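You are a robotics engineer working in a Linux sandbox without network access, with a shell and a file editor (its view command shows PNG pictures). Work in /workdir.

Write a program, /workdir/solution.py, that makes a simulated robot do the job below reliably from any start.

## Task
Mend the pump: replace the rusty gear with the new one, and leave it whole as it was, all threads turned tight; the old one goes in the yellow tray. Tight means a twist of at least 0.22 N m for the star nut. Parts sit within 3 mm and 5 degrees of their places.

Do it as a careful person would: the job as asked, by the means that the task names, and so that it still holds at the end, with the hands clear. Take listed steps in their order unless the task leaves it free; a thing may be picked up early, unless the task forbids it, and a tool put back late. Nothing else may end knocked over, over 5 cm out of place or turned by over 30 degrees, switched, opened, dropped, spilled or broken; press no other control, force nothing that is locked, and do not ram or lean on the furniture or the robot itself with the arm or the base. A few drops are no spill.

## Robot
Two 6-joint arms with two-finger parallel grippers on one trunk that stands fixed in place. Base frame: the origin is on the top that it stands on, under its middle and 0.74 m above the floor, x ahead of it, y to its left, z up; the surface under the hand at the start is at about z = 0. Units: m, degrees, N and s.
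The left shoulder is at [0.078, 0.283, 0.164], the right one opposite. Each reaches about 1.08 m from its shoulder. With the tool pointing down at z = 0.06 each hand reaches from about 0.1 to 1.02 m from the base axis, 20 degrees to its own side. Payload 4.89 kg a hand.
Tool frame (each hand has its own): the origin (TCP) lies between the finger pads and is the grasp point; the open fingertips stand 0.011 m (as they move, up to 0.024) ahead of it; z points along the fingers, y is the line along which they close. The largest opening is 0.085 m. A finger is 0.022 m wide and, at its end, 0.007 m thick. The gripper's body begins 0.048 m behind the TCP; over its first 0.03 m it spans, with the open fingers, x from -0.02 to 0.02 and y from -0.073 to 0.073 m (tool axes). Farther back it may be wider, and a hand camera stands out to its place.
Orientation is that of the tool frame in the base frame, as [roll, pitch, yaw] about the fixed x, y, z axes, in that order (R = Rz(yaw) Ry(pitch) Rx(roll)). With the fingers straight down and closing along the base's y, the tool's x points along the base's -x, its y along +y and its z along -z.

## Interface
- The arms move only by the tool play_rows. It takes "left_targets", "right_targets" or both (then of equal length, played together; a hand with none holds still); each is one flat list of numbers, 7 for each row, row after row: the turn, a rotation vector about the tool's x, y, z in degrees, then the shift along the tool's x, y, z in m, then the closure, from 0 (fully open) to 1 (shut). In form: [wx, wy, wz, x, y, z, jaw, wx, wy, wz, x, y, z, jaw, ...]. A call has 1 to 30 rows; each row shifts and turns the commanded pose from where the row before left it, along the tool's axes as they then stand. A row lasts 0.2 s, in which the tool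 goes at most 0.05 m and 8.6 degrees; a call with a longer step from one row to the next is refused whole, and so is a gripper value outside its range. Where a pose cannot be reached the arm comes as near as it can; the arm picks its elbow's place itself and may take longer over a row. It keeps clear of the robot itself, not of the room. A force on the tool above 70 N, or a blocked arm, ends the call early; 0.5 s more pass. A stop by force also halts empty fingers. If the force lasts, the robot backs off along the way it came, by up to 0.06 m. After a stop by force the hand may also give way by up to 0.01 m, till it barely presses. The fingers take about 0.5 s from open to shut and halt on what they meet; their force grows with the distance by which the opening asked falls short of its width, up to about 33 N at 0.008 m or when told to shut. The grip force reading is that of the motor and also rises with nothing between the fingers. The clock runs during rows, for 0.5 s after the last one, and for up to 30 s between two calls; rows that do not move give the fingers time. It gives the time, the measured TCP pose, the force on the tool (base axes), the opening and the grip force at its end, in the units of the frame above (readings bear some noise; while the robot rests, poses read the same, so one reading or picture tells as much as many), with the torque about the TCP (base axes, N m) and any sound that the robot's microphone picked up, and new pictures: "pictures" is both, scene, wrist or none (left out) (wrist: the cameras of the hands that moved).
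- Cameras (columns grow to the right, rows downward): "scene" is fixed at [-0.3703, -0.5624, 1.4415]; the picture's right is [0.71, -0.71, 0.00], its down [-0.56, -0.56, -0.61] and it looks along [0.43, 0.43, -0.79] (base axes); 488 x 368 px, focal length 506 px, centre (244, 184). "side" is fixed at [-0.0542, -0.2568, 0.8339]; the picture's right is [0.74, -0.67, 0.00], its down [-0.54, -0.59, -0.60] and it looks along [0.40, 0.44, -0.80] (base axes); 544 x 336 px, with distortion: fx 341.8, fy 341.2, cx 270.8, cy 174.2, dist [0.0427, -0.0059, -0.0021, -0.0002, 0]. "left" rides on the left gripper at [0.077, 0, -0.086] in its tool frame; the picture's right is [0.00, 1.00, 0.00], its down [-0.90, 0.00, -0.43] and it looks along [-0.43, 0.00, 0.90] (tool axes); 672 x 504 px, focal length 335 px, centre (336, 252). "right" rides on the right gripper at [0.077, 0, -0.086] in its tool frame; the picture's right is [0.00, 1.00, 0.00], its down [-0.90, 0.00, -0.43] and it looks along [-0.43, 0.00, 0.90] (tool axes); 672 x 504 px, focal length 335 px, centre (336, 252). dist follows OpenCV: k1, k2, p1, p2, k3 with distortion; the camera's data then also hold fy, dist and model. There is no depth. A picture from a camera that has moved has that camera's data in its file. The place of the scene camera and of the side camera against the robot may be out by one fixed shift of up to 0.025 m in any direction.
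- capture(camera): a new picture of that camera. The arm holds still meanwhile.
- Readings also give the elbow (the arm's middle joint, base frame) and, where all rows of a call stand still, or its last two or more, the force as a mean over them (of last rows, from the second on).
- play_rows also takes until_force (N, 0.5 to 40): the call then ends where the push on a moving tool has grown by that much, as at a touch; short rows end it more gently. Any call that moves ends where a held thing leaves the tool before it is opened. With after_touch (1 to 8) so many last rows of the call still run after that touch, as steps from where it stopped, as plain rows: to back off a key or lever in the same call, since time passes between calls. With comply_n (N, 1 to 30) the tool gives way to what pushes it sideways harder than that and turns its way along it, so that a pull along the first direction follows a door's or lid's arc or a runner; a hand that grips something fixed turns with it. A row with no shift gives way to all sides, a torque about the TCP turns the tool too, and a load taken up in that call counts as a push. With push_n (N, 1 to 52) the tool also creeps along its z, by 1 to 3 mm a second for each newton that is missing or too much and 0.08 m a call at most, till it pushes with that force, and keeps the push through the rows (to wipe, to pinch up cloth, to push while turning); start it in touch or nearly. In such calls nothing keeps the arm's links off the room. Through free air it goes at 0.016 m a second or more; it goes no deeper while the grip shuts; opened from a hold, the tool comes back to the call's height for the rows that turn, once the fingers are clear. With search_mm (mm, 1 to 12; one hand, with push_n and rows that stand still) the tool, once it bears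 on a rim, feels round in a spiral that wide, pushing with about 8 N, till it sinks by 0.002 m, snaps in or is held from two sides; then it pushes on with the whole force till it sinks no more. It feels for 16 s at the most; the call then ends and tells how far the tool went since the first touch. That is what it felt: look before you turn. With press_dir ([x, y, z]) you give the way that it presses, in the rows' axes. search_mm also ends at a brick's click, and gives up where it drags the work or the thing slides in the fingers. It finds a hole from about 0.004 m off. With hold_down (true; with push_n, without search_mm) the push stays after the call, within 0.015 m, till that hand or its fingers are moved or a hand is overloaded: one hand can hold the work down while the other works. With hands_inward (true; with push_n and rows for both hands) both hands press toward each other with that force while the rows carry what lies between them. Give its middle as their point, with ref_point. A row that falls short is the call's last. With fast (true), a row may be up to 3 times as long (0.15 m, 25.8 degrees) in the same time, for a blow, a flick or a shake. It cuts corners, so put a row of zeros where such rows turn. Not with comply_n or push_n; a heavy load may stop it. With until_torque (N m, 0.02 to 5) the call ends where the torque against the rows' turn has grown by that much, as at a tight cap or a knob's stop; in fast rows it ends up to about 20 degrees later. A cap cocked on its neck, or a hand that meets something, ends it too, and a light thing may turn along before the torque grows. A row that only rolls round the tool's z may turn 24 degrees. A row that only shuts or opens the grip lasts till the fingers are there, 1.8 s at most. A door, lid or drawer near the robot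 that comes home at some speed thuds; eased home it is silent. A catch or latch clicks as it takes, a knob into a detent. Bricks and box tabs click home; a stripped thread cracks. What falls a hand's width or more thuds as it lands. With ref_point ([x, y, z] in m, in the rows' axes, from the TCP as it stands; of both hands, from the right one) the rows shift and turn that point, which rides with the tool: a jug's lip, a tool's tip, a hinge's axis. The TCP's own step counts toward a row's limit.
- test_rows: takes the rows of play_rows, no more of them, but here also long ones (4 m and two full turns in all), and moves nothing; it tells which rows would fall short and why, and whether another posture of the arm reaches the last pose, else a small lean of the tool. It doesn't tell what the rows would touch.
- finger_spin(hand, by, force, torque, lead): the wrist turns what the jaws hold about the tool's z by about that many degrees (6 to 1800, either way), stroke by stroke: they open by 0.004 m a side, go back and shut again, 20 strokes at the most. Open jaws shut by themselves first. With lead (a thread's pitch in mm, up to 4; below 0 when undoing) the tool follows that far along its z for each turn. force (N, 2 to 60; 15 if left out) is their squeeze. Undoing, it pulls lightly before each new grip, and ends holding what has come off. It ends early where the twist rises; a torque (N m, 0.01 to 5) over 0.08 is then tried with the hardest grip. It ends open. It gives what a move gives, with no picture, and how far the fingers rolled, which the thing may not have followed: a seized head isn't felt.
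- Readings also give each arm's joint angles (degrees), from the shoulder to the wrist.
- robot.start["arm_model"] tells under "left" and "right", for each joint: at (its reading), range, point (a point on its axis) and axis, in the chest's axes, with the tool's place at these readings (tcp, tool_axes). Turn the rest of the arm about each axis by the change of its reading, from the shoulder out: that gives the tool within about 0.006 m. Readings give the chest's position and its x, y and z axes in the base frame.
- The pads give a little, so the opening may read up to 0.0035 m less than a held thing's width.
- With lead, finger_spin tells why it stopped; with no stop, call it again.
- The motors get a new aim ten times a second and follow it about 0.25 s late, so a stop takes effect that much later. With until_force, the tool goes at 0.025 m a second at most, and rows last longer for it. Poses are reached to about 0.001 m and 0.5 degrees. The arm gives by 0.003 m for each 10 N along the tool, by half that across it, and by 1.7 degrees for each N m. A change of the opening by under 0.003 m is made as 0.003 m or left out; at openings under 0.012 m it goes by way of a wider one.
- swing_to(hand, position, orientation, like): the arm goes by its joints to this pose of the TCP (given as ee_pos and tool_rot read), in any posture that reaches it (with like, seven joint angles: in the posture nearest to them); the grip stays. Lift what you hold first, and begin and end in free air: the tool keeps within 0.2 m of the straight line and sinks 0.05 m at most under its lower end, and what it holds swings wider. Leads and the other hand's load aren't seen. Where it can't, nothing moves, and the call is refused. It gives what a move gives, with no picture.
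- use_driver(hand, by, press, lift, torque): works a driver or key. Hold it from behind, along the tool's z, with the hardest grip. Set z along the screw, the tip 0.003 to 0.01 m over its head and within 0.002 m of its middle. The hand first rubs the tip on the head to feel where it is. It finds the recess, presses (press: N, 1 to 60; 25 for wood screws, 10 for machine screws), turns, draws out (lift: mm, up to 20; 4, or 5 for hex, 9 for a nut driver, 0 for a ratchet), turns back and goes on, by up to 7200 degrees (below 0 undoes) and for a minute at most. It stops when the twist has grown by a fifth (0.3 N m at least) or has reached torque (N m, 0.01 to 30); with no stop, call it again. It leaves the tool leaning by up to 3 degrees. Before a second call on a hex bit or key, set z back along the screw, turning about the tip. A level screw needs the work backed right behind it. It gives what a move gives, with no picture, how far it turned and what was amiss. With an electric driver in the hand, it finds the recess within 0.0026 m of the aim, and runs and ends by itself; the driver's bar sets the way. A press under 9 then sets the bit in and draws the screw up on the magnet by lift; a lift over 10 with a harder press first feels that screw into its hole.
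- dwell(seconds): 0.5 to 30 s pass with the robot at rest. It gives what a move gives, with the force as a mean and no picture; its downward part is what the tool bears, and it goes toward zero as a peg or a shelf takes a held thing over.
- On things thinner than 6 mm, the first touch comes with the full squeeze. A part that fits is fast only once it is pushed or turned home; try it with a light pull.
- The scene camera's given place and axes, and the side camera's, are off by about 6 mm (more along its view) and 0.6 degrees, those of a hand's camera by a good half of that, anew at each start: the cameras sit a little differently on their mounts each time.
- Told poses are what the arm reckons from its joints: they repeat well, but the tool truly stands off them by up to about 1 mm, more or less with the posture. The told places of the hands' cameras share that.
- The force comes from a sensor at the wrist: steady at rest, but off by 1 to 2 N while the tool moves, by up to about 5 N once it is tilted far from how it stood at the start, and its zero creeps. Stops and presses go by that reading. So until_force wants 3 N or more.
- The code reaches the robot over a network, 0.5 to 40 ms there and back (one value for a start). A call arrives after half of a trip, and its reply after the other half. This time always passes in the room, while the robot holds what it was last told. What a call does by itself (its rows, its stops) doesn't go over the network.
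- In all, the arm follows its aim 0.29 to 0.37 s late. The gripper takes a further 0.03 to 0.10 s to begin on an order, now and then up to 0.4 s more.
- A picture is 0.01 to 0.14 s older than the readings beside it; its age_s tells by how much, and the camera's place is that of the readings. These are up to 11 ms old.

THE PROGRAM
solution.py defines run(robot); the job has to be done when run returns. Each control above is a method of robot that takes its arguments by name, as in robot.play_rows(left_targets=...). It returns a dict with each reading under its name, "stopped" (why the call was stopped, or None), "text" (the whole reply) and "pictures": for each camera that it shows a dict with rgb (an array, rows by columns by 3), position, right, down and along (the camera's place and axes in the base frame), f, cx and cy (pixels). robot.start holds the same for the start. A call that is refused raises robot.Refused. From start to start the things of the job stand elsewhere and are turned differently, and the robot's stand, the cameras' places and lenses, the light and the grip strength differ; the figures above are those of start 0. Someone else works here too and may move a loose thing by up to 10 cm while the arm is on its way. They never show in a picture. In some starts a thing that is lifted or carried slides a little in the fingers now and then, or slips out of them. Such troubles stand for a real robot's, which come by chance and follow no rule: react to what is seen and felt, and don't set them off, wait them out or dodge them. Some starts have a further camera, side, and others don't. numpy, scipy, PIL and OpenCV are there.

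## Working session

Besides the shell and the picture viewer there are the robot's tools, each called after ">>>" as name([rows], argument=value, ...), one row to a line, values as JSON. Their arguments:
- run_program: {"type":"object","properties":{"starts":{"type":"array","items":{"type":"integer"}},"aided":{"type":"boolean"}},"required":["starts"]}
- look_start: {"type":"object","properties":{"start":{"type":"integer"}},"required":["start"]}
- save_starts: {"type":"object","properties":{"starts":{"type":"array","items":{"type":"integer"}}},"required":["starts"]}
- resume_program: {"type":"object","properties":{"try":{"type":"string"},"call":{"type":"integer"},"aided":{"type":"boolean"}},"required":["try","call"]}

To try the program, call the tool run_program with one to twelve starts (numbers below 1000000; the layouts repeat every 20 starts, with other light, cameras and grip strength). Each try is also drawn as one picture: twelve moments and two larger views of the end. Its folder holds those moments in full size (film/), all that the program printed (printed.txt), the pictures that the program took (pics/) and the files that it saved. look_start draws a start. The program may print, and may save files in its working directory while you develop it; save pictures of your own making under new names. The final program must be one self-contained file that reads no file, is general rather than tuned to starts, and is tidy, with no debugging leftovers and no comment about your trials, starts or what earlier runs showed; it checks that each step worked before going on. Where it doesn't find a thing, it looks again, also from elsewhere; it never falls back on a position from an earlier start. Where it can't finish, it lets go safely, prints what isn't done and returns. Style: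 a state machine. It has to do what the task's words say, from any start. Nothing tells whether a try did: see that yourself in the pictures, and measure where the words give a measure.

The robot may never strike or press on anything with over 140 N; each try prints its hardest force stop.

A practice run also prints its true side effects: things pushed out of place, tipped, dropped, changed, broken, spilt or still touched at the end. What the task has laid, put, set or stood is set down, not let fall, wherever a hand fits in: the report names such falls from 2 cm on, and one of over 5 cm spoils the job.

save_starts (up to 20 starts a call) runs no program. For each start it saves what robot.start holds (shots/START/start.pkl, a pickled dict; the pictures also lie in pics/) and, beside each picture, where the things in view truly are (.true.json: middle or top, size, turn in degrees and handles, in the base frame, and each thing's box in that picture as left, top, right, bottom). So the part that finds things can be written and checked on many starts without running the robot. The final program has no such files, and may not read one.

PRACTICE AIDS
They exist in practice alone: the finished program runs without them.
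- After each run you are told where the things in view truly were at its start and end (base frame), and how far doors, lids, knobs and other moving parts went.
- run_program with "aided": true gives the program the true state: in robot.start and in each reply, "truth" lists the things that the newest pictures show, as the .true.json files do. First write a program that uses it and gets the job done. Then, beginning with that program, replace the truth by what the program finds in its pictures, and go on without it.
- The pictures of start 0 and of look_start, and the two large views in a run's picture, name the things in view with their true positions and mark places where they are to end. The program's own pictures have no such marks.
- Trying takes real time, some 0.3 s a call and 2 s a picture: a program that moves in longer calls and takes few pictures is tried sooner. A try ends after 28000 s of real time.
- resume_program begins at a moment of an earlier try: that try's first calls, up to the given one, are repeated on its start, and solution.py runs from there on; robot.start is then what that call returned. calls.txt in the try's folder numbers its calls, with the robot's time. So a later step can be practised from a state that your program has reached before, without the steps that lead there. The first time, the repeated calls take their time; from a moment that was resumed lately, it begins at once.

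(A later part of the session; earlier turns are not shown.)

```bash
cd /workdir; cat src/a_head.py src/b_parts.py
```

```text
"""Mend the gear pump with the right hand and its camera.

The pump is stripped (star nuts, cover, bearing plate), the rusty gear goes into the tray, the new
gear takes its place, and the pump is closed again and tightened.  Every part is found by fitting
its edges to the hand camera's pictures; every contact is made under a force guard.

Lengths are metres and angles degrees, except in the drawings of the parts, which are in mm.
Poses are 4 x 4 matrices in the base frame.
"""
import itertools
import math
import re
from collections import namedtuple
from functools import cached_property

import cv2
import numpy as np
from scipy import ndimage
from scipy.spatial.transform import Rotation

MM = 0.001


# ---------------------------------------------------------------------------------------- poses

def frame(rotation=np.eye(3), position=(0, 0, 0)):
    pose = np.eye(4)
    pose[:3, :3], pose[:3, 3] = rotation, position
    return pose


def turn(axis, angle):
    return frame(Rotation.from_euler(axis, angle, degrees=True).as_matrix())


def shift(x=0.0, y=0.0, z=0.0):
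    return frame(position=(x, y, z))


def level(x, y, z, yaw):
    return shift(x, y, z) @ turn('z', yaw)


def nudge(step):
    """The pose that shifts by step[:3] and turns by the rotation vector step[3:6]."""
    return frame(Rotation.from_rotvec(step[3:6], degrees=True).as_matrix(), step[:3])


def invert(pose):
    return frame(pose[:3, :3].T, -pose[:3, :3].T @ pose[:3, 3])


def apply(pose, points):
    return points @ pose[:3, :3].T + pose[:3, 3]


def rotation_vector(rotation):
    return Rotation.from_matrix(rotation).as_rotvec(degrees=True)


def wrap(angle, period=360.0):
    return (angle + period / 2) % period - period / 2


def yaw_of(pose):
    return math.degrees(math.atan2(pose[1, 0] - pose[0, 1], pose[0, 0] + pose[1, 1]))


def tilt_of(pose):
    return math.degrees(math.acos(np.clip(pose[2, 2], -1, 1)))


def pitch_of(held):
    """The tilt that the hand has when the part in it stands upright."""
    return math.degrees(math.atan2(held[0, 2], -held[2, 2]))


def apart(a, b):
    """Distance between two poses as seen from above."""
    return float(np.linalg.norm(a[:2, 3] - b[:2, 3]))


def angle_between(a, b):
    return float(np.linalg.norm(rotation_vector(a[:3, :3] @ b[:3, :3].T)))


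DOWN = turn('y', 180)


def hand_pose(x, y, z, yaw, tilt=0.0):
    """Fingers down; a tilt of CAMERA_TILT makes the camera look straight down instead."""
    return level(x, y, z, yaw) @ DOWN @ turn('y', tilt)


# ---------------------------------------------------------------------------------------- parts

def circle(radius, x=0.0, y=0.0, corners=48, phase=0.0):
    angle = np.linspace(0, 2 * np.pi, corners, endpoint=False) + math.radians(phase)
    return np.stack([x + radius * np.cos(angle), y + radius * np.sin(angle)], 1)


def oblong(length, width, radius):
    arcs = []
    for quarter, (x, y) in enumerate([(1, 1), (-1, 1), (-1, -1), (1, -1)]):
        arc = np.roll(circle(radius, x * (length / 2 - radius), y * (width / 2 - radius)), -12 * quarter, 0)
        arcs.append(arc[:13])
    return np.vstack(arcs)


def star():
    ring = circle(1.0, corners=96)
    return ring * (17.88 + 2.5 * np.cos(6 * np.arctan2(ring[:, 1], ring[:, 0])))[:, None]


def teeth():
    flank = [(13.9, 2.65), (18.0, 1.9), (20.3, 0.75)]
    tooth = np.array([(r, -half, 0) for r, half in flank] + [(r, half, 0) for r, half in flank[::-1]])
    return np.vstack([apply(turn('z', 15 + 30 * k), tooth)[:, :2] for k in range(12)])


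class Prism:
    """A counter-clockwise outline drawn up from z0 to z1; `edges` names those that show well."""
    CELL = 0.5

    def __init__(self, outline, z0, z1, edges='top foot', hole=False):
        self.outline, self.z0, self.z1 = np.array(outline, float), z0, z1
        self.edges, self.hole = edges, hole

    @cached_property
    def _field(self):
        corner = self.outline.min(0) - 4
        size = np.ceil((self.outline.max(0) + 4 - corner) / self.CELL).astype(int)
        inside = np.zeros(size[::-1], np.uint8)
        cv2.fillPoly(inside, [np.round((self.outline - corner) / self.CELL * 16).astype(np.int32)], 1, shift=4)
        field = ndimage.distance_transform_edt(1 - inside) - ndimage.distance_transform_edt(inside)
        return corner, size, field * self.CELL

    def distance(self, points):
        """Signed distance of points from the prism, in mm."""
        corner, size, field = self._field
        cell = (points[:, :2] - corner) / self.CELL
        index = np.clip(np.round(cell), 0, size - 1).astype(int)
        side = field[index[:, 1], index[:, 0]] + np.linalg.norm(cell - index, axis=1) * self.CELL
        cap = np.maximum(self.z0 - points[:, 2], points[:, 2] - self.z1)
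        outside = np.hypot(np.maximum(side, 0), np.maximum(cap, 0))
        return outside + np.minimum(np.maximum(side, cap), 0)

    def rim(self, z, spacing):
        """Points along the outline at a height, and the directions in which it runs there."""
        loop = np.vstack([self.outline, self.outline[:1]])
        run = np.r_[0, np.cumsum(np.linalg.norm(np.diff(loop, axis=0), axis=1))]
        at = np.linspace(0, run[-1], max(16, int(run[-1] / spacing)), endpoint=False)

        def along(s):
            s = s % run[-1]
            return np.stack([np.interp(s, run, loop[:, 0]), np.interp(s, run, loop[:, 1]), z + 0 * s], 1)

        way = along(at + 0.4) - along(at - 0.4)
        return along(at), way / np.linalg.norm(way, axis=1, keepdims=True)

    def edge_points(self, spacing):
        """Points on the edges, as rows of: place, way of the edge, and normals of the faces that meet there."""
        up, rows = np.array([0.0, 0.0, 1.0]), [np.zeros((0, 4, 3))]
        for name, z, cap in (('top', self.z1, up), ('foot', self.z0, -up)):
            if name in self.edges:
                rim, way = self.rim(z, spacing)
                rows.append(np.stack(np.broadcast_arrays(rim, way, cap, np.cross(way, -up if self.hole else up)), 1))
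        if 'side' in self.edges:
            corners = np.c_[self.outline, np.zeros(len(self.outline))]
            walls = np.cross(np.roll(corners, -1, 0) - corners, up)
            walls /= np.linalg.norm(walls, axis=1, keepdims=True)
            rows += [np.stack(np.broadcast_arrays(corners + z * up, up, np.roll(walls, 1, 0), walls), 1)
                     for z in np.arange(self.z0 + spacing, self.z1 - spacing / 2, 1.5 * spacing)]
        return np.vstack(rows)


class Shape:
    """A rigid part: its solid, its edges, and spots (x, y, z, colour) that tell it from others.

    The spots are listed by the part's tilt; `tumbles` are the ways in which it may lie after a fall.
    """

    def __init__(self, prisms, spots=None, tumbles=(), period=360, spacing=2.5):
        self.prisms, self.tumbles, self.period = prisms, [np.eye(4), *tumbles], period
        self.spots = {tilt: [(np.array(spot[:3]) * MM, spot[3]) for spot in listed]
                      for tilt, listed in (spots or {0: []}).items()}
        edges = np.vstack([prism.edge_points(spacing) for prism in prisms])
        self.points, self.ways, self.faces = edges[:, 0] * MM, edges[:, 1], edges[:, 2:]
        self.skin = np.vstack([prism.rim(z, 8.0)[0] for prism in prisms for z in (prism.z1, prism.z0)]) * MM
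        self.corners = np.array([(x, y, z) for prism in prisms if not prism.hole for x, y in prism.outline
                                 for z in (prism.z1, prism.z0)]) * MM
        self.height = self.skin[:, 2].max()
        self.radius = np.linalg.norm(self.skin[:, :2], axis=1).max()

    def spots_at(self, pose):
        return self.spots[min(self.spots, key=lambda tilt: abs(tilt - tilt_of(pose)))]

    def lowest(self, pose):
        return float(apply(pose, self.corners)[:, 2].min())

    def lay(self, pose, z):
        """A pose raised or lowered until the part's lowest point is at a height."""
        return shift(z=z - self.lowest(pose)) @ pose

    def distance(self, points):
        """Signed distance of points, given in the part's frame, from its solid."""
        points = points / MM
        nearest = np.full(len(points), np.inf)
        for prism in self.prisms:
            distance = prism.distance(points)
            nearest = np.maximum(nearest, -distance) if prism.hole else np.minimum(nearest, distance)
        return nearest * MM

    def visible(self, eye):
        """Which edge points show from a place given in the part's frame; sides show as silhouettes."""
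        sight = eye - self.points
        sight /= np.linalg.norm(sight, axis=1, keepdims=True)
        first, second = (sight[:, None] * self.faces).sum(2).T
        facing = np.where(self.ways[:, 2] > 0, (first * second < 0) & (np.abs(sight[:, 2]) < 0.7),
                          (first > 0.05) | (second > 0.15))
        steps = np.r_[1.5, 3:20:2, 22:110:4] * MM
        rays = self.points[facing, None] + sight[facing, None] * steps[:, None]
        facing[facing] = self.distance(rays.reshape(-1, 3)).reshape(-1, len(steps)).min(1) > -0.45 * MM
        return facing


STUD, AXLE = 51, 18
HOLES = [(4.75, STUD), (4.75, -STUD), (9.7, AXLE), (9.7, -AXLE)]
ARROW = [(-1, -2.5), (13.3, -2.5), (13.3, -7.8), (25, 0), (13.3, 7.8), (13.3, 2.5), (-1, 2.5)]


def ring_of_spots(radius, z, colour, count=6):
    return [(x, y, z, colour) for x, y in circle(radius, corners=count)]


def gear_shape(colour):
    return Shape([Prism(teeth(), 0.4, 19.6, 'top foot side'), Prism(circle(9, corners=24), 0, 38.5, 'side'),
                  Prism(circle(7.55), 38.5, 40, 'top'), Prism(circle(4), 0, 16, 'foot', True)],
                 {0: [(0, 0, 40, colour)] + ring_of_spots(12, 20, colour),
                  90: [(0, 0, z, colour) for z in (24, 14, 19, 30, 35)]},
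                 [turn('x', tilt) for tilt in (30, 60, 90, 120)], period=30, spacing=1.3)


LEANING = [turn(axis, side * tilt) for axis, tilt in (('y', 12), ('y', 28), ('x', 20), ('x', 45)) for side in (1, -1)]
NUT = Shape([Prism(circle(10.6), 0, 9, 'foot side'), Prism(star(), 9, 22, 'top foot side'),
             Prism(circle(4.5), 1, 22, 'top', True), Prism(circle(4.1), 0, 9, 'foot', True)],
            {0: [(0, 0, 22, 'any')] + ring_of_spots(9, 22, 'dark'),
             100: [(0, 0, 15, 'any')] + ring_of_spots(15, 16, 'dark'),
             180: [(0, 0, 0, 'any')] + ring_of_spots(7.5, 0, 'yellow')},
            [turn('x', tilt) for tilt in (25, 51, 90, 120, 150, 180)], period=60, spacing=1.5)
PLATE = Shape([Prism(oblong(130, 58, 16), 0, 10)] + [Prism(circle(r, x), -1, 10, 'top', True) for r, x in HOLES],
              {0: [(0, 0, 10, 'yellow')] + [(x, y, 10, 'yellow') for x in (-48, 0, 48) for y in (-19, 19)]},
              LEANING[::2] + [turn('x', 75)], period=180)
COVER = Shape([Prism(oblong(130, 58, 16), 0, 18), Prism(ARROW, 17, 18, 'top')]
              + [Prism(circle(r, x), -1, 18, 'top', True) for r, x in ((4.9, STUD), (4.9, -STUD), (6.9, -AXLE))]
              + [Prism(circle(r, x), 0, 11, 'foot', True) for r, x in HOLES],
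              {0: [(15, 0, 18, 'red'), (6, 0, 18, 'red')]
               + [(x, y, 18, 'grey') for x in (-26, 0, 26) for y in (-19, 19)],
               110: [(0, 0, 9, 'grey')] + [(x, y, 9, 'grey') for x in (-36, 0, 36) for y in (-19, 19)]},
              LEANING + [turn('y', 180) @ lean for lean in [np.eye(4), *LEANING[::2]]]
              + [turn(axis, tilt) for axis in 'xy' for tilt in (90, -90)])
NEW_GEAR, OLD_GEAR = gear_shape('grey'), gear_shape('rust')
TRAY = Shape([Prism(oblong(160, 120, 8), 0, 25), Prism(oblong(154, 114, 5), 4, 26, '', True)],
             {0: [(x, y, 4, 'yellow') for x in (-58, 0, 58) for y in (-38, 38)]}, period=180, spacing=4)
DRIVE_GEAR = Shape([Prism(teeth(), 0, 19.6, 'top'), Prism(circle(9), 20, 40, ''), Prism(circle(6), 40, 66, '')],
                   period=30, spacing=1.3)
WHOLE_PUMP = Shape([Prism(oblong(170, 80, 3), 0, 12, ''), Prism(oblong(124, 52, 14), 12, 50, ''),
                    *[Prism(circle(7.1, x, y, 6, 30), 12, 17.4, 'top') for x in (74, -74) for y in (28, -28)],
                    *[Prism(oblong(12, 24, 1) + (0, y), 24, 36, '') for y in (37, -37)],
                    Prism(oblong(130, 58, 16), 50, 78, 'top'), Prism(ARROW, 77, 78, 'top'),
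                    Prism(circle(6, -AXLE), 78, 96, ''),
                    *[Prism(circle(21, x), 84, 100, '') for x in (STUD, -STUD)],
                    *[Prism(circle(4.45, x), 90, 100, 'top', True) for x in (STUD, -STUD)]],
                   {0: [(15, 0, 78, 'red'), (6, 0, 78, 'red')]
                    + [(x, y, 78, 'grey') for x in (-12, 12) for y in (-20, 20)]
                    + [(x, y, 100, 'dark') for x in (STUD, -STUD) for y in (-11, 11)]}, spacing=2)
```

```bash
cd /workdir; cat src/c_vision.py src/d_room.py
```

```text
# --------------------------------------------------------------------------------------- vision

CAMERA_TILT = 25.5
CAMERA_MOUNT = shift(0.077, 0, -0.0863) @ turn('y', -CAMERA_TILT) @ turn('z', 90)


def fingertip(width):
    """How far the fingertips stand ahead of the TCP at an opening."""
    return float(np.interp(width, [0, 0.017, 0.038, 0.06, 0.0853], [0.0239, 0.024, 0.0225, 0.0186, 0.0105]))


def finger_links(width):
    """One finger as convex links, each between two sections (half depth, inner y, outer y, z)."""
    y, z = width / 2, fingertip(width)
    sections = [(0.011, y, y + 0.0075, z), (0.0115, y, y + 0.0105, z - 0.02), (0.014, y, y + 0.017, z - 0.036),
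                (0.02, y - 0.002, y + 0.033, z - 0.043), (0.02, min(y, 0.03), max(y + 0.034, 0.066), -0.05)]
    return [np.array([(side * x, edge, z) for x, *edges, z in pair for side in (-1, 1) for edge in edges])
            for pair in zip(sections, sections[1:])]


def sample(image, uv, blend=cv2.INTER_LINEAR):
    """The image's values at any array of pixel positions."""
    flat = uv.reshape(-1, 2).astype(np.float32)
    padded = np.vstack([flat, np.zeros((-len(flat) % 1024, 2), np.float32)]).reshape(-1, 1024, 2)
    if not len(padded):
        return np.zeros(uv.shape[:-1] + image.shape[2:], image.dtype)
    values = cv2.remap(image, padded, None, blend).reshape(-1, *image.shape[2:])
    return values[:len(flat)].reshape(uv.shape[:-1] + image.shape[2:])


class Camera:
    """What is learnt about the hand camera: how it sits on the tool and how it sees the bench."""

    def __init__(self):
        self.mount = CAMERA_MOUNT
        self.bench_hue = None


class View:
    """One picture of the hand camera, with the tool's pose and opening at that moment."""

    def __init__(self, picture, tool, width, camera):
        self.rgb, self.focal = picture['rgb'], picture['f']
        self.centre = np.array([picture['cx'], picture['cy']]) - 0.5
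        self.tool, self.width, self.camera = tool, width, camera

    @property
    def eye(self):
        return self.tool @ self.camera.mount

    def pixels(self, points):
        """Pixel positions of points given in the camera's frame."""
        return points[..., :2] / np.maximum(points[..., 2:], 1e-3) * self.focal + self.centre

    def project(self, points):
        return self.pixels(apply(invert(self.eye), points))

    def paint(self, mask, points, value):
        """Fill the convex outline of points given in the camera's frame."""
        outline = cv2.convexHull(np.clip(self.pixels(points), -5000, 5000).astype(np.int32))
        cv2.fillConvexPoly(mask, outline, value)

    @cached_property
    def framed(self):
        mask = np.zeros(self.rgb.shape[:2], np.uint8)
        mask[4:-34, 4:-4] = 1
        return mask

    @cached_property
    def clear(self):
        """Mask of the pixels that the fingers leave free."""
        mask = self.framed.copy()
        for link, side in itertools.product(finger_links(self.width), (1, -1)):
            self.paint(mask, apply(invert(self.camera.mount), link * (1, side, 1)), 0)
        return cv2.erode(mask, np.ones((9, 9), np.uint8))

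    def shows(self, points):
        """Which points, given in the camera's frame, are in the picture and not behind a finger."""
        uv = self.pixels(points)
        between = np.abs(apply(self.camera.mount, points)[..., 1]) < self.width / 2 + 0.0015
        return np.where(between, sample(self.framed, uv, cv2.INTER_NEAREST),
                        sample(self.clear, uv, cv2.INTER_NEAREST)) > 0

    @cached_property
    def smooth(self):
        return cv2.GaussianBlur(self.rgb.astype(np.float32), (0, 0), 0.7)

    @cached_property
    def tone(self):
        """Red and blue against green, and brightness, on a log scale on which the bench is zero."""
        log = np.log(cv2.GaussianBlur(self.rgb.astype(np.float32), (0, 0), 1.2) + 8)
        tone = np.dstack([log[..., 0] - log[..., 1], log[..., 2] - log[..., 1], log.mean(2)])
        seen = tone[::4, ::4][self.clear[::4, ::4] > 0]
        hue = self.camera.bench_hue
        if hue is None:
            counts, red, blue = np.histogram2d(seen[:, 0], seen[:, 1], np.arange(-1, 1, 0.02))
            i, j = np.unravel_index(ndimage.gaussian_filter(counts, 1.5).argmax(), counts.shape)
            hue = self.camera.bench_hue = np.array([red[i], blue[j]]) + 0.01
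        bench = np.r_[hue, np.median(seen[:, 2])]
        for _ in range(3):
            near = np.linalg.norm(seen[:, :2] - bench[:2], axis=1) < 0.08
            if near.mean() > 0.05:
                bench = np.median(seen[near], axis=0)
        return tone - bench.astype(np.float32)

    @cached_property
    def colours(self):
        red, blue, light = self.tone.transpose(2, 0, 1)
        masks = {'any': np.ones(red.shape, bool),
                 'bench': (np.hypot(red, blue) < 0.1) & (light > -1.1),
                 'grey': (blue > 0.08) & (blue < 0.65) & (red > 0) & (red < 0.45) & (light > -0.75),
                 'dark': (red < 0.5) & ((light < -0.7) | (blue > 0.08) & (red > 0) & (light < -0.2)),
                 'yellow': (blue < -0.15) & (red > 0.1) & (red < 0.75),
                 'red': (red > 0.55) & (blue > 0),
                 'rust': (red > 0.38) & (red > blue + 0.3) & (blue > -0.45) & (blue < 0.3)}
        return {name: mask.astype(np.uint8) for name, mask in masks.items()}

    @cached_property
    def _tensor(self):
        log = np.log(self.smooth + 30)
        dx, dy = (cv2.Sobel(log, cv2.CV_32F, *order) / 8 for order in ((1, 0), (0, 1)))
        return np.dstack([(dx * dx - dy * dy).sum(2), 2 * (dx * dy).sum(2), (dx * dx + dy * dy).sum(2)])

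    def edge_field(self, blur):
        """Each pixel's edge as a vector of twice its angle, of a length that saturates at 1."""
        tensor = cv2.GaussianBlur(self._tensor, (0, 0), blur)
        return tensor[..., :2] / (tensor[..., 2:] + 0.03 ** 2)

    def normals(self, points, ways):
        """Pixel positions of edge points (camera's frame) and the edges' normals in the picture."""
        uv = self.pixels(points)
        run = self.pixels(points + ways * 0.0005) - uv
        run /= np.linalg.norm(run, axis=-1, keepdims=True) + 1e-9
        return uv, run[..., ::-1] * (1, -1)

    def agreement(self, field, points, ways):
        """For each edge point, from -1 to 1, how well the picture has an edge that runs its way."""
        uv, normal = self.normals(points, ways)
        seen = sample(field, uv)
        x, y = normal[..., 0], normal[..., 1]
        return seen[..., 0] * (x * x - y * y) + seen[..., 1] * 2 * x * y

    def edges_of(self, shape, pose):
        """Indices of the edge points that show, for a pose in the camera's frame."""
        return np.flatnonzero(shape.visible(invert(pose)[:3, 3]) & self.shows(apply(pose, shape.points)))

    def nearest_edges(self, uv, normal, reach):
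        """Offsets, along the normals, of the best edges within `reach` pixels, and where there is one."""
        offsets = np.arange(-reach - 1, reach + 1.01, 0.5)
        profile = sample(self.smooth, uv[:, None] + offsets[:, None] * normal[:, None], cv2.INTER_CUBIC)
        slope = np.linalg.norm(profile[:, 2:] - profile[:, :-2], axis=2)
        before, here, after = slope[:, :-2], slope[:, 1:-1], slope[:, 2:]
        offsets = offsets[2:-2]
        peaks = (here >= before) & (here >= after) & (here > 3)
        best = (np.sqrt(here) * peaks * np.exp(-0.5 * (offsets / reach) ** 2 * 2)).argmax(1)
        a, b, c, found = (array[np.arange(len(best)), best] for array in (before, here, after, peaks))
        return offsets[best] + 0.25 * (a - c) / np.minimum(a - 2 * b + c, -1e-6), found, b


def fit(views, shape, place, sigma, reaches):
    """Least-squares fit of a shape's edges to pictures.

    place(x, view) is the shape's pose in the camera's frame; x starts at zero, and sigma is how far
    each of its entries is expected to stray.  The search for edges narrows through `reaches` (pixels).
    """
    sigma = np.array(sigma, float)
    x = np.zeros(len(sigma))
    for stage, reach in enumerate(reaches):
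        if stage % 3 == 0:
            shown = [view.edges_of(shape, place(x * sigma, view)) for view in views]
        errors, slopes, weights = [], [], []
        for view, index in zip(views, shown):
            pose, points = place(x * sigma, view), shape.points[index]
            uv, normal = view.normals(apply(pose, points), shape.ways[index] @ pose[:3, :3].T)
            offset, found, strength = view.nearest_edges(uv, normal, reach)
            moves = [view.pixels(apply(place((x + 0.01 * unit) * sigma, view), points)) - uv for unit in np.eye(len(x))]
            errors.append(offset[found])
            slopes.append((np.array(moves) * normal).sum(2).T[found] * 100)
            weights.append(strength[found] / (strength[found] + 6))
        errors, slopes, weights = map(np.concatenate, (errors, slopes, weights))
        step = np.zeros(len(x))
        for _ in range(5):
            weight = weights / (1 + ((errors - slopes @ step) / max(0.35, reach / 4)) ** 2)
            normal_matrix = slopes.T @ (slopes * weight[:, None]) + np.eye(len(x))
            step = np.linalg.solve(normal_matrix, slopes.T @ (weight * errors) - x)
        x += step
    return x * sigma


def likeness(view, shape, pose):
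    """How well, up to 1, a picture shows a shape at a pose: by its edges, if its colours are there."""
    spots, pose = shape.spots_at(pose), invert(view.eye) @ pose
    index = view.edges_of(shape, pose)
    if len(index) < 0.4 * shape.visible(invert(pose)[:3, 3]).sum() or len(index) < 15:
        return 0.0
    points, ways = apply(pose, shape.points[index]), shape.ways[index] @ pose[:3, :3].T
    offset, found, _ = view.nearest_edges(*view.normals(points, ways), 2.5)
    sharp = found * np.exp(-0.5 * (offset / 1.0) ** 2)
    edges = float(np.mean(sharp * np.clip(1.5 * view.agreement(view.edge_field(0.3), points, ways), 0, 1)))
    spots = [(view.pixels(apply(pose, spot)), colour) for spot, colour in spots if colour != 'any']
    hits = [sample(view.colours[colour], uv, cv2.INTER_NEAREST)
            for uv, colour in spots if sample(view.clear, uv, cv2.INTER_NEAREST)]
    return edges * min(1.0, float(np.mean(hits)) / 0.6) if hits else edges


SLIDING = [0.005, 0.005, 0.0003, 0.1, 0.1, 5]
ROLLING = [0.005, 0.005, 0.0003, 3, 3, 5]
TUMBLING = [0.005, 0.005, 0.005, 8, 8, 8]


def refine(views, shape, pose, sigma=SLIDING, reaches=(5, 3, 2, 2, 1.5, 1.5)):
    """The pose near a given one that fits best; sigma is along and about the base's axes."""
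    middle = apply(pose, np.array([0, 0, shape.height / 2]))

    def moved(x):
        return shift(*middle) @ nudge(x) @ shift(*-middle) @ pose

    return moved(fit(views, shape, lambda x, view: invert(view.eye) @ moved(x), sigma, reaches))


def search(view, shape, rest, centre, radius, room=None):
    """The likeliest poses of a shape that lies like `rest`, at any yaw, near a place and in the open."""
    to_camera = invert(view.eye)
    (anchor, colour), *spots = shape.spots_at(rest)
    anchor = apply(rest, anchor)
    pixel = max(view.eye[2, 3] - anchor[2], 0.1) / view.focal
    cell = max(1.6 * pixel, shape.radius / 28, 0.001)
    field = view.edge_field(0.65 * cell / pixel)
    span = np.arange(-radius, radius, cell)
    places = np.stack(np.broadcast_arrays(span[:, None] + centre[0], span + centre[1], anchor[2]), -1).reshape(-1, 3)
    seen = apply(to_camera, places)
    keep = view.shows(seen) & (sample(view.colours[colour], view.pixels(seen), cv2.INTER_NEAREST) > 0)
    if room:
        keep &= room.distance(places) > -0.008
    places, seen = places[keep], seen[keep]
    period = shape.period if abs(rest[2, 2]) > 0.99 else 360
    tops = np.flatnonzero(shape.visible(apply(invert(rest), anchor + (0, 0, 0.4))))
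    tops = tops[np.random.default_rng(0).permutation(len(tops))[:90]]
    hits = []
    for yaw in np.linspace(0, period, max(4, int(math.radians(period) * shape.radius / cell / 1.5)), endpoint=False):
        lying = turn('z', yaw) @ shift(*-anchor) @ rest
        rotated = frame(to_camera[:3, :3]) @ lying
        alive, misses = np.arange(len(places)), np.zeros(len(places))
        for spot, colour in spots:
            uv = view.pixels(seen[alive] + apply(rotated, spot))
            hidden = sample(view.clear, uv, cv2.INTER_NEAREST) == 0
            misses[alive] += np.where(hidden, 0.5, 1 - sample(view.colours[colour], uv, cv2.INTER_NEAREST))
            alive = alive[misses[alive] <= 0.35 * (len(spots) + 1)]
        points, ways = apply(rotated, shape.points[tops]), shape.ways[tops] @ rotated[:3, :3].T
        for used, kept in ((24, 400), (90, 12)):
            score = view.agreement(field, seen[alive, None] + points[:used], ways[:used]).mean(1)
            best = np.argsort(-score)[:kept]
            alive, score = alive[best], score[best]
        hits += [(value, shift(*places[k]) @ lying) for k, value in zip(alive, score)]
    poses = []
    for _, pose in sorted(hits, key=lambda hit: -hit[0]):
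        if len(poses) < 5 and all(apart(pose, other) > 0.6 * shape.radius for other in poses):
            poses.append(pose)
    return poses


def detect(view, shape, centre, radius, rest=np.eye(4)):
    """(likeness, pose) of all that looks like the shape in a picture, the best first."""
    poses = [refine([view], shape, pose, reaches=(5, 3, 2, 1.5)) for pose in search(view, shape, rest, centre, radius)]
    return sorted(((likeness(view, shape, pose), pose) for pose in poses), key=lambda hit: -hit[0])


def detect_tumbled(views, shape, grounds, room):
    """Like detect, for a part at any tilt: the last picture shows where, the others how far off.

    `grounds` lists (centre, radius, height) of what it may lie on.
    """
    fields, eye, starts = [view.edge_field(1.5) for view in views], views[-1].eye[:3, 3], []
    for tumble, (centre, radius, height) in itertools.product(shape.tumbles, grounds):
        for pose in search(views[-1], shape, shape.lay(tumble, height), centre, radius, room):
            ray = pose[:3, 3] - eye
            slides = np.outer(np.arange(-0.02, 0.021, 0.002), ray / ray[2])
            scores = np.zeros(len(slides))
            for view, field in zip(views, fields):
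                seen, index = invert(view.eye), view.edges_of(shape, invert(view.eye) @ pose)
                if len(index) > 15:
                    points = apply(seen, apply(pose, shape.points[index]) + slides[:, None])
                    scores += view.agreement(field, points, shape.ways[index] @ (seen @ pose)[:3, :3].T).mean(1)
            starts.append((scores.max(), shift(*slides[scores.argmax()]) @ pose))
    poses = [refine(views, shape, start, TUMBLING, (5, 4, 3, 2, 1.5, 1.5))
             for _, start in sorted(starts, key=lambda hit: -hit[0])[:20]]
    hits = [(np.mean(sorted(likeness(view, shape, pose) for view in views)[-2:]), pose) for pose in poses]
    return sorted(hits, key=lambda hit: -hit[0])


def settle_on(views, shape, pose, height):
    """The best fit near a pose of a part that touches a level surface."""
    if tilt_of(pose) < 6:
        fits = [pose, refine(views, shape, level(*pose[:2, 3], height, yaw_of(pose)))]
        scores = [likeness(views[-1], shape, fitted) for fitted in fits]
        return fits[int(scores[1] > scores[0] - 0.1)]
    axis = np.cross(pose[:3, 2], (0, 0, 1))
    axis = pose[:3, :3].T @ axis / (np.linalg.norm(axis) + 1e-9)
    starts = [pose @ nudge(np.r_[0, 0, 0, tip * axis]) @ turn('z', spin) for tip in (0, -5, 5) for spin in (0, -10, 10)]
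    fits = [shape.lay(refine(views, shape, shape.lay(start, height), ROLLING), height) for start in starts]
    return max(fits, key=lambda fitted: sum(likeness(view, shape, fitted) for view in views))


def calibrate(views, pump):
    """Fit the pump's pose and the camera's seat on the tool together; returns the pump's pose."""
    camera = views[0].camera
    mount = camera.mount

    def place(x, view):
        return invert(view.tool @ mount @ nudge(x[6:])) @ pump @ nudge(x[:6])

    sigma = [0.008, 0.008, 0.001, 0.05, 0.05, 2] + [0.004, 0.004, 0.008] + [0.3] * 3
    x = fit(views, WHOLE_PUMP, place, sigma, (14, 10, 7, 5, 3, 2, 2, 1.5, 1.5))
    camera.mount = mount @ nudge(x[6:])
    return pump @ nudge(x[:6])


def pose_in_hand(view, shape, held):
    """(likeness, pose in the tool's frame) of a part between the fingers that last sat at `held`.

    Flat pads let a part slide along the tool's x and z and pivot about y, and a round one turn.
    """
    to_camera = invert(view.camera.mount)
    pivot = shift(z=fingertip(view.width) - 0.008)

    def slid(pose, step):
        return pivot @ nudge(step) @ invert(pivot) @ pose

    def settle(start, sigma, reaches):
        pose = slid(start, fit([view], shape, lambda x, _: to_camera @ slid(start, x), sigma, reaches))
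        return likeness(view, shape, view.tool @ pose), pose

    firm = settle(held, [0.002, 0.0005, 0.00005, 0.05, 0.05, 2], (3, 2, 1.5))
    if firm[0] > 0.55 and np.linalg.norm(firm[1][:3, 3] - held[:3, 3]) < 0.0004:
        return firm
    loose = [0.005, 0.0005, 0.005, 0.5, 8, 3]
    best = settle(held, loose, (6, 4, 3, 2, 1.5, 1.5))
    if best[0] < 0.7:
        index = view.edges_of(shape, to_camera @ held)[::2]
        slides = np.array(list(itertools.product(np.arange(-0.018, 0.019, 0.0015), [0],
                                                 np.arange(-0.006, 0.016, 0.0015))))
        field, starts = view.edge_field(3.0), []
        for tilt in range(-36, 37, 3):
            tilted = slid(held, [0, 0, 0, 0, tilt, 0])
            points = apply(to_camera, apply(tilted, shape.points[index]) + slides[:, None])
            score = view.agreement(field, points, shape.ways[index] @ (to_camera @ tilted)[:3, :3].T).mean(1)
            starts.append((score.max(), shift(*slides[score.argmax()]) @ tilted))
        starts = [start for _, start in sorted(starts, key=lambda hit: -hit[0])[:4]]
        best = max([best] + [settle(start, loose, (6, 4, 3, 2, 1.5, 1.5)) for start in starts], key=lambda hit: hit[0])
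    return best


# ----------------------------------------------------------------------------------------- room

class Room:
    """Distances from everything fixed or unknown on the bench.

    Space is free where a camera's ray passed through it to the bare bench or to a known thing, and so
    is the space above that, unless two pictures agree on an overhang away from the robot's `posts`.
    """
    CELL, CORNER, SIZE = 0.005, np.array([-0.25, -0.6, 0.0]), np.array([200, 240, 90])
    LAYER, LAYERS = 0.01, 30
    TRUNK = [((-0.1, 0.052), (-0.032, 0.032), (0.1, 0.17)), ((-0.25, 0.02), (-0.025, 0.025), (0.1, 0.45))]

    def __init__(self, views=(), things=(), posts=()):
        x, y, z = (self.CORNER[k] + self.CELL * np.arange(self.SIZE[k]) for k in range(3))
        free, seen = np.zeros((2, self.LAYERS, *self.SIZE[:2]), np.uint8)
        for view in views:
            bare = self.bare(view, things)
            for layer in range(min(self.LAYERS, math.ceil((view.eye[2, 3] - 0.08) / self.LAYER))):
                uv = view.project(np.stack(np.broadcast_arrays(x[:, None], y, layer * self.LAYER), -1))
                free[layer] |= sample(bare, uv, cv2.INTER_NEAREST)
                seen[layer] += sample(view.clear, uv, cv2.INTER_NEAREST)
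        for post in posts:
            seen[:, np.hypot(x[:, None] - post[0], y - post[1]) < 0.26] = 0
        filled = free == 0
        for layer in range(1, self.LAYERS):
            filled[layer] &= filled[layer - 1] | (seen[layer] >= 2)
        bodies = ndimage.label(filled, np.ones((3, 3, 3)))[0]
        filled &= np.isin(bodies, bodies[0])
        tops = (filled * np.arange(1, self.LAYERS + 1)[:, None, None]).max(0)
        self.heights = ndimage.median_filter(tops, 3) * self.LAYER
        solid = z < self.heights[..., None] - 1e-6
        for box in self.TRUNK:
            solid[np.ix_(*((axis >= low) & (axis <= high) for axis, (low, high) in zip((x, y, z), box)))] = True
        self.field = (ndimage.distance_transform_edt(~solid) - ndimage.distance_transform_edt(solid)) * self.CELL

    @staticmethod
    def bare(view, things):
        """Mask of the pixels that show the bench or one of the things, short of a margin round all else."""
        known = np.zeros_like(view.clear)
        for thing in things:
            view.paint(known, apply(invert(view.eye) @ thing.pose, thing.shape.skin), 1)
        bare = cv2.morphologyEx(view.colours['bench'], cv2.MORPH_OPEN, np.ones((5, 5), np.uint8))
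        bare |= cv2.dilate(known, np.ones((9, 9), np.uint8))
        bare = cv2.dilate(bare, np.ones((5, 5), np.uint8)) | (1 - view.clear)
        return cv2.erode(bare, np.ones((11, 11), np.uint8)) & view.clear

    def far_side(self):
        """The largest x at which a stretch of bare bench was seen."""
        return self.CORNER[0] + self.CELL * np.flatnonzero((self.heights == 0).sum(1) > 20).max(initial=0)

    def distance(self, points):
        index = np.clip(np.round((points - self.CORNER) / self.CELL), 0, self.SIZE - 1).astype(int)
        return self.field[index[..., 0], index[..., 1], index[..., 2]] - self.CELL / 2


def hand_points(width):
    """Points on the fingers, the gripper's body and the camera, in the tool's frame."""
    points = []
    for link in finger_links(width):
        for section in np.linspace(link[:4], link[4:], 3):
            outline = np.vstack([section, (section[:2] + section[2:]) / 2])
            points += [outline, outline * (1, -1, 1)]
    points.append(list(itertools.product((-0.02, 0.02), np.linspace(-0.073, 0.073, 11), (-0.05, -0.08))))
    points.append(list(itertools.product((0.05, 0.075, 0.1), (-0.025, 0, 0.025), (-0.075, -0.11))))
    points += [np.c_[circle(0.045, corners=12), np.full(12, z)] for z in (-0.09, -0.13, -0.17)]
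    return np.vstack(points)
```

```bash
cd /workdir; cat src/e_arm.py src/f_plan.py
```

```text
# ------------------------------------------------------------------------------------------ arm

OPEN = 0.085
SHUT = 0.0


class Slipped(Exception):
    """The held part has left the fingers."""


class Setback(Exception):
    """A step did not work this time."""


class Arm:
    """Moves one arm by poses in the base frame.

    Rows count from the commanded pose, which is never told; it is tracked here, and the noisy
    poses that the arm reaches in free air are filtered into it.
    """
    LANDING = np.diag([0.00035 ** 2] * 3 + [0.0025 ** 2] * 3)
    SIDEWAYS, WRIST_RADIUS, WRIST = 0.133, 0.055, np.array([0, 0, -0.242])

    def __init__(self, robot, side):
        self.robot, self.side, self.reply = robot, side, robot.start
        self.base = np.array(robot.start['arm_model'][side]['point'][0][:2])
        self.opening = OPEN
        self.holding = None
        self.trust_reading()

    def read(self, name):
        return np.array(self.reply[f'{self.side}_{name}'], float)

    @property
    def pose(self):
        return frame(Rotation.from_euler('xyz', self.read('tool_rot'), degrees=True).as_matrix(), self.read('ee_pos'))

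    @property
    def width(self):
        return float(self.read('gripper_width'))

    @property
    def torque(self):
        return float(self.read('moment')[2])

    def trust_reading(self):
        self.aim, self.doubt = self.pose, self.LANDING.copy()

    def bearing(self, pose):
        """The direction in which the arm stretches out for a pose; the wrist rolls 175 either way of it."""
        x, y = apply(pose, self.WRIST)[:2] - self.base
        sideways = math.asin(min(1.0, self.SIDEWAYS / math.hypot(x, y)))
        return math.degrees(math.atan2(y, x) - (sideways if self.side == 'right' else -sideways))

    def heading(self, pose):
        """The tool's yaw, counted so that it is within the wrist's range."""
        return self.bearing(pose) + wrap(yaw_of(pose @ DOWN) - self.bearing(pose))

    def wrist_points(self, pose):
        """Points in the joints that stand out from the tool's axis, behind the hand."""
        aside = turn('z', self.bearing(pose))[:3, 1]
        back = np.cross(aside, pose[:3, 2])
        return apply(pose, self.WRIST) + 0.1 * back / np.linalg.norm(back) - np.outer((0, 0.07, 0.14), aside)

    def line(self, start, end, step, swivel=8.0):
        """Poses along the straight way from start (left out) to end."""
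        first, last = self.heading(start), self.heading(end)
        upright = turn('z', -first)[:3, :3] @ start[:3, :3]
        lean = rotation_vector(turn('z', -last)[:3, :3] @ end[:3, :3] @ upright.T)
        way = end[:3, 3] - start[:3, 3]
        count = max(1, math.ceil(np.linalg.norm(way) / step),
                    math.ceil(math.hypot(last - first, np.linalg.norm(lean)) / swivel))
        return [level(*(start[:3, 3] + t * way), first + t * (last - first)) @ nudge(np.r_[0, 0, 0, t * lean])
                @ frame(upright) for t in np.arange(1, count + 1) / count]

    def trace(self, waypoints, step, swivel=8.0):
        return [pose for start, end in zip([self.aim] + waypoints, waypoints)
                for pose in self.line(start, end, step, swivel)]

    @staticmethod
    def row(step, opening):
        return [*rotation_vector(step[:3, :3]), *step[:3, 3], min(1.0, max(0.0, 1 - opening / 0.086))]

    def rows(self, poses, opening):
        return [self.row(invert(a) @ b, opening) for a, b in zip([self.aim] + poses, poses)]

    def rest(self, opening, count=1):
        return [self.row(np.eye(4), opening)] * count

    def roll(self, yaw, rise, opening, per_row=24):
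        """Rows that turn a downward tool about its axis while it rises."""
        count = max(1, math.ceil(abs(yaw) / per_row))
        return [self.row(level(0, 0, -rise / count, -yaw / count), opening)] * count

    def targets(self, rows):
        return {f'{self.side}_targets': [float(value) for row in rows for value in row]}

    def first_out_of_reach(self, waypoints, opening):
        """Index of the first waypoint that the arm would fall short of, or None."""
        legs = [self.line(a, b, 1.0, 80) for a, b in zip([self.aim] + waypoints, waypoints)]
        owners = [k for k, leg in enumerate(legs) for _ in leg]
        text = self.robot.test_rows(**self.targets(self.rows(sum(legs, []), opening)))['text']
        short = re.search(r'fall short: row (\d+)', text)
        return owners[int(short.group(1)) - 1] if short else None

    def play(self, rows, free=False, **guards):
        """Play rows; True if a guard stopped them.  `free` says that the tool ends touching nothing."""
        for first in range(0, len(rows), 30):
            batch, start = rows[first:first + 30], self.aim
            self.reply = self.robot.play_rows(**self.targets(batch), **guards)
            self.opening = (1 - batch[-1][6]) * 0.086
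            for row in batch:
                self.aim = self.aim @ nudge(np.r_[row[3:6], row[:3]])
            way = self.aim[:3, 3] - start[:3, 3]
            spread = np.eye(6)
            spread[:3, 3:] = np.cross(way, np.eye(3))
            self.doubt = spread @ self.doubt @ spread.T + 0.02 * self.LANDING
            stopped = self.reply['stopped'] or ''
            if "row's line" in stopped:
                self.aim = shift(*(way * (way @ (self.pose - self.aim)[:3, 3]) / (way @ way))) @ self.aim
            elif stopped or 'push_n' in guards:
                self.trust_reading()
            elif free and first + 30 >= len(rows):
                stopped = self._land()
            if self.holding and ('left the tool' in stopped or self.width < self.holding - 0.006):
                self.holding = None
                raise Slipped
            if stopped and 'asked' not in stopped and 'left the tool' not in stopped:
                raise Setback(stopped)
            if stopped:
                return True
        return False

    def _land(self):
        """Correct the aim by the pose reached in free air; says so if the arm fell short."""
        turned = np.radians(rotation_vector(self.pose[:3, :3] @ self.aim[:3, :3].T))
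        error = np.r_[(self.pose - self.aim)[:3, 3], turned]
        if np.linalg.norm(error[:3]) > 0.003:
            self.trust_reading()
            return 'the arm fell short' if np.linalg.norm(error[:3]) > 0.008 else ''
        self.doubt[:3, :3] += np.diag(np.where(np.abs(error[:3]) > 0.0012, error[:3] ** 2, 0))
        gain = self.doubt @ np.linalg.inv(self.doubt + self.LANDING)
        change, self.doubt = gain @ error, self.doubt - gain @ self.doubt
        self.aim = frame(Rotation.from_rotvec(change[3:]).as_matrix() @ self.aim[:3, :3], self.aim[:3, 3] + change[:3])
        return ''

    def move(self, *waypoints, opening=None):
        """Go through free air."""
        opening = self.opening if opening is None else opening
        poses = self.trace(list(waypoints), 0.03 if self.holding else 0.045)
        self.play(self.rows(poses, opening) + self.rest(opening), free=True)

    def feel(self, target, force, step=0.0025):
        """Go slowly toward a pose; True if a touch of that force came first."""
        return self.play(self.rows(self.trace([target], step), self.opening), free=True, until_force=force)

    def grip(self, opening):
        self.play(self.rest(opening))


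# ------------------------------------------------------------------------------------- planning

class Thing:
    """Something of the job, and where it was last known to be; `sure` is the likeness that tells it."""

    def __init__(self, name, shape, place='bench', sure=0.5):
        self.name, self.shape, self.place, self.sure = name, shape, place, sure
        self.pose, self.tumbled, self.lost = None, False, True

    def distance(self, points):
        return self.shape.distance(apply(invert(self.pose), points))

    def seen_at(self, pose):
        """Of the poses that look like the one seen, take that which has turned least."""
        turned = 0.0 if self.pose is None else yaw_of(invert(pose) @ self.pose)
        self.pose, self.lost = pose @ turn('z', turned - wrap(turned, self.shape.period)), False


# Across a width, at any multiple of `flats` degrees, with the pads down to a height above the part's foot
# and, if they come from its side, a depth past its axis.
Grip = namedtuple('Grip', 'width flats height depth', defaults=[0.008])


class Part(Thing):
    """A part that the hand moves.

    `seat` is its pose in the pump, where the fingertips stay above `floor`; `grips` are those for it
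    standing and, if that differs, lying.  `held` is its pose in the tool's frame, and `stuck` the pose
    at which a grip of it has just failed.
    """

    def __init__(self, name, shape, place, seat, grips, floor=0.0, sure=0.5):
        super().__init__(name, shape, place, sure)
        self.seat, self.grips, self.floor = seat, grips, floor
        self.held, self.stuck = None, None

    @property
    def grip(self):
        return self.grips[-1 if tilt_of(self.pose) > 25 else 0]

    def grip_yaws(self):
        """The hand's yaws at which the fingers close level on the part."""
        axes = [(self.pose @ turn('z', angle))[:3, 1] for angle in range(0, 360, self.grip.flats)]
        least = min(abs(z) for _, _, z in axes)
        return [math.degrees(math.atan2(-x, y)) for x, y, z in axes if abs(z) < least + 0.2]

    def tool_pose(self, yaw, tilt=0.0):
        """Where the hand grips the part: a slanting pad reaches past its axis and keeps its corner up."""
        tool = hand_pose(0, 0, 0, yaw, tilt)
        pitch = math.radians(pitch_of(invert(tool) @ self.pose))
        slant = abs(math.sin(pitch))
        aim = apply(self.pose, np.array([0, 0, self.grip.height + slant * (0.011 + self.grip.depth * math.cos(pitch))]))
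        tips = shift(*aim) @ tool @ shift(z=self.grip.depth * slant)
        floor = self.floor if self.place == 'pump' else self.shape.lowest(self.pose) + 0.002
        corner = tips[2, 3] - 0.011 * abs(math.sin(math.radians(tilt)))
        return shift(z=max(0.0, floor - corner)) @ tips @ shift(z=-fingertip(self.grip.width))


def at_height(pose, z):
    return shift(z=z - pose[2, 3]) @ pose


def upright(tool, spot):
    """The tool's pose with the fingers straight down, over a spot."""
    return hand_pose(*spot[:2, 3], tool[2, 3], yaw_of(tool @ DOWN))


class Planner:
    """Finds ways for the hand and its load that keep clear of the room and of the things in it."""
    CRUISE, MARGIN, ROUGHNESS, HANDY_YAW = 0.115, 0.015, 0.004, 90

    def __init__(self, arm, things):
        self.arm, self.things, self.room = arm, things, Room()
        self.posts = [(np.zeros(2), 0.12), (arm.base, 0.24), (arm.base * (1, -1), 0.24)]

    def obstacles(self, ignore=()):
        return [thing for thing in self.things if thing.place == 'bench' and not thing.lost and thing not in ignore]

    def map_room(self, views):
        self.room = Room(views, self.obstacles(), [post for post, _ in self.posts])

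    def outline(self, opening):
        """Points on the hand and on what it holds, in the tool's frame."""
        loads = [apply(thing.held, thing.shape.skin) for thing in self.things if thing.place == 'hand']
        return np.vstack([hand_points(max(opening, self.arm.holding or 0.0))] + loads)

    def gaps(self, points, ignore=()):
        """Distances of points from the nearest obstacle."""
        gaps = self.room.distance(points)
        for thing in self.obstacles(ignore):
            near = np.linalg.norm(points - thing.pose[:3, 3], axis=-1) < thing.shape.radius + 0.1
            gaps[near] = np.minimum(gaps[near], thing.distance(points[near]))
        return gaps

    def clearance(self, poses, outline, ignore=()):
        points = np.vstack([apply(pose, outline) for pose in poses])
        wrist = np.vstack([self.arm.wrist_points(pose) for pose in poses])
        lowest = wrist[:, 2].min()
        for post, _ in self.posts:  # the arm itself keeps its wrist off the robot's body
            wrist = wrist[np.linalg.norm(wrist[:, :2] - post, axis=1) > 0.18]
        behind = self.room.distance(wrist).min(initial=lowest) - self.arm.WRIST_RADIUS
        return min(self.gaps(points, ignore).min(), behind)

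    def awkwardness(self, pose):
        return abs(self.arm.heading(pose) - self.HANDY_YAW) / 180

    def crampedness(self, places):
        """A cost for places near the trunk or the arms' bases, where the arm gets in its own way."""
        return sum(1.5 * np.maximum(0, room + 0.08 - np.linalg.norm(places[..., :2] - post, axis=-1))
                   for post, room in self.posts)

    def clear_of_posts(self, place):
        """The nearest place that an upright hand reaches beside the trunk and the bases."""
        for post, room in self.posts:
            place = post + (place - post) * max(1.0, room / max(np.linalg.norm(place - post), 0.01))
        return place

    def lookouts(self, place):
        """Poses from which the camera sees a place from near by, each from another side or height."""
        outline = self.outline(self.arm.opening)
        for z, yaw in ((0.17, 90), (0.2, 180), (0.2, 0), (0.27, 90), (0.25, -90)):
            for offset in ((0, 0), *circle(0.04, corners=8), *circle(0.08, corners=8)):
                pose = hand_pose(*self.clear_of_posts(place + offset), z, yaw)
                if self.clearance([pose], outline) > 0.008:
                    yield pose
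                    break

    def drags(self, part, dead_ends):
        """(Pose of the shut hand on a part's top, shift) that would bring it into the open, the best first."""
        body, hand = apply(part.pose, part.shape.skin), hand_points(min(OPEN, part.grip.width + 0.024))
        top, sole = np.r_[body[:, :2].mean(0), body[:, 2].max()], body * (1, 1, 0) + (0, 0, body[:, 2].min() + 0.006)
        shifts = []
        for direction in circle(1.0, corners=16):
            offsets = np.outer(np.arange(0.005, 0.151, 0.005), np.r_[direction, 0])
            scrapes = np.cumsum((self.gaps(sole + offsets[:, None], [part]) < 0.001).sum(1))
            for offset, scraped in zip(offsets[4::5], scrapes[4::5]):
                room = max(self.clearance([shift(*offset) @ part.tool_pose(yaw)], hand, [part])
                           for yaw in part.grip_yaws())
                futile = (room < 0.001) + sum(apart(shift(*offset) @ part.pose, end) < 0.03 for end in dead_ends)
                shifts.append((0.002 * scraped + 0.07 * futile - 3 * min(room, 0.015)
                               + 0.05 * np.linalg.norm(offset) + 0.3 * self.crampedness(top + offset), *offset))
        for _, *offset in sorted(shifts)[:20]:
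            tools = [hand_pose(*top, yaw, tilt) @ shift(z=-fingertip(SHUT))
                     for tilt in (0, 20, -20) for yaw in (90, 45, 135, 0, 180)]
            for tool in tools:
                way = self.arm.line(shift(z=0.005) @ tool, shift(z=0.005) @ shift(*offset) @ tool, 0.015)
                if self.clearance(way, hand_points(SHUT), [part]) > 0.002:
                    yield tool, shift(*offset)

    def leaning(self, pose, angle):
        """A pose tipped about its origin so that the wrist comes away from the nearest post."""
        away = min((pose[:2, 3] - post for post, _ in self.posts), key=np.linalg.norm)
        axis = np.array([-away[1], away[0], 0]) / np.linalg.norm(away)
        return frame(nudge(np.r_[0, 0, 0, angle * axis])[:3, :3] @ pose[:3, :3], pose[:3, 3])

    def cruising(self, pose, outline):
        """A pose raised, if need be, until the hand and its load pass over the pump."""
        return shift(z=max(0.0, self.CRUISE - apply(pose, outline)[:, 2].min())) @ pose

    def ways(self, start, goal):
        """Level ways between two poses, the plainest first."""
        lowest, highest = sorted((start[2, 3], goal[2, 3]))
        heights = [highest, highest + 0.07] + ([highest + 0.15] if highest < 0.25 else [lowest])
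        for height in heights:
            yield [at_height(start, height), at_height(goal, height)]
        for height in heights:
            a, b = at_height(start, height), at_height(goal, height)
            middle = self.arm.line(a, b, 1.0, 360)[0] if apart(a, b) < 0.01 else frame(b[:3, :3], (a + b)[:3, 3] / 2)
            detours = [shift(x, y) @ middle for x, y in ((0.08, 0), (0.08, -0.08), (0, -0.1), (0, 0.1), (-0.08, 0))]
            for via in [frame(a[:3, :3], b[:3, 3]), frame(b[:3, :3], a[:3, 3])] + detours:
                yield [a, via, b]

    def go(self, goal, opening=None, then=()):
        """Travel to a pose, if the arm reaches it and the poses that are to follow; tells whether it did."""
        opening = self.arm.opening if opening is None else opening
        outline = self.outline(opening)
        start, end = self.cruising(self.arm.aim, outline), self.cruising(goal, outline)
        if self.clearance(self.arm.line(end, goal, 0.015), outline, self.things) < -self.ROUGHNESS:
            return False
        there = apart(start, end) < 0.01 and abs(self.arm.heading(start) - self.arm.heading(end)) < 10
        needed = min(self.MARGIN, self.clearance([start, end], outline) - self.ROUGHNESS)
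        for way in [[]] if there else self.ways(start, end):
            poses = [pose for a, b in zip(way, way[1:]) for pose in self.arm.line(a, b, 0.015)]
            if poses and self.clearance(poses, outline) < needed:
                continue
            short = self.arm.first_out_of_reach([*way, goal, *then], OPEN if self.arm.holding else opening)
            if short is None:
                self.arm.move(*way, goal, opening=opening)
                return True
            if short >= len(way):
                break
        return False
```

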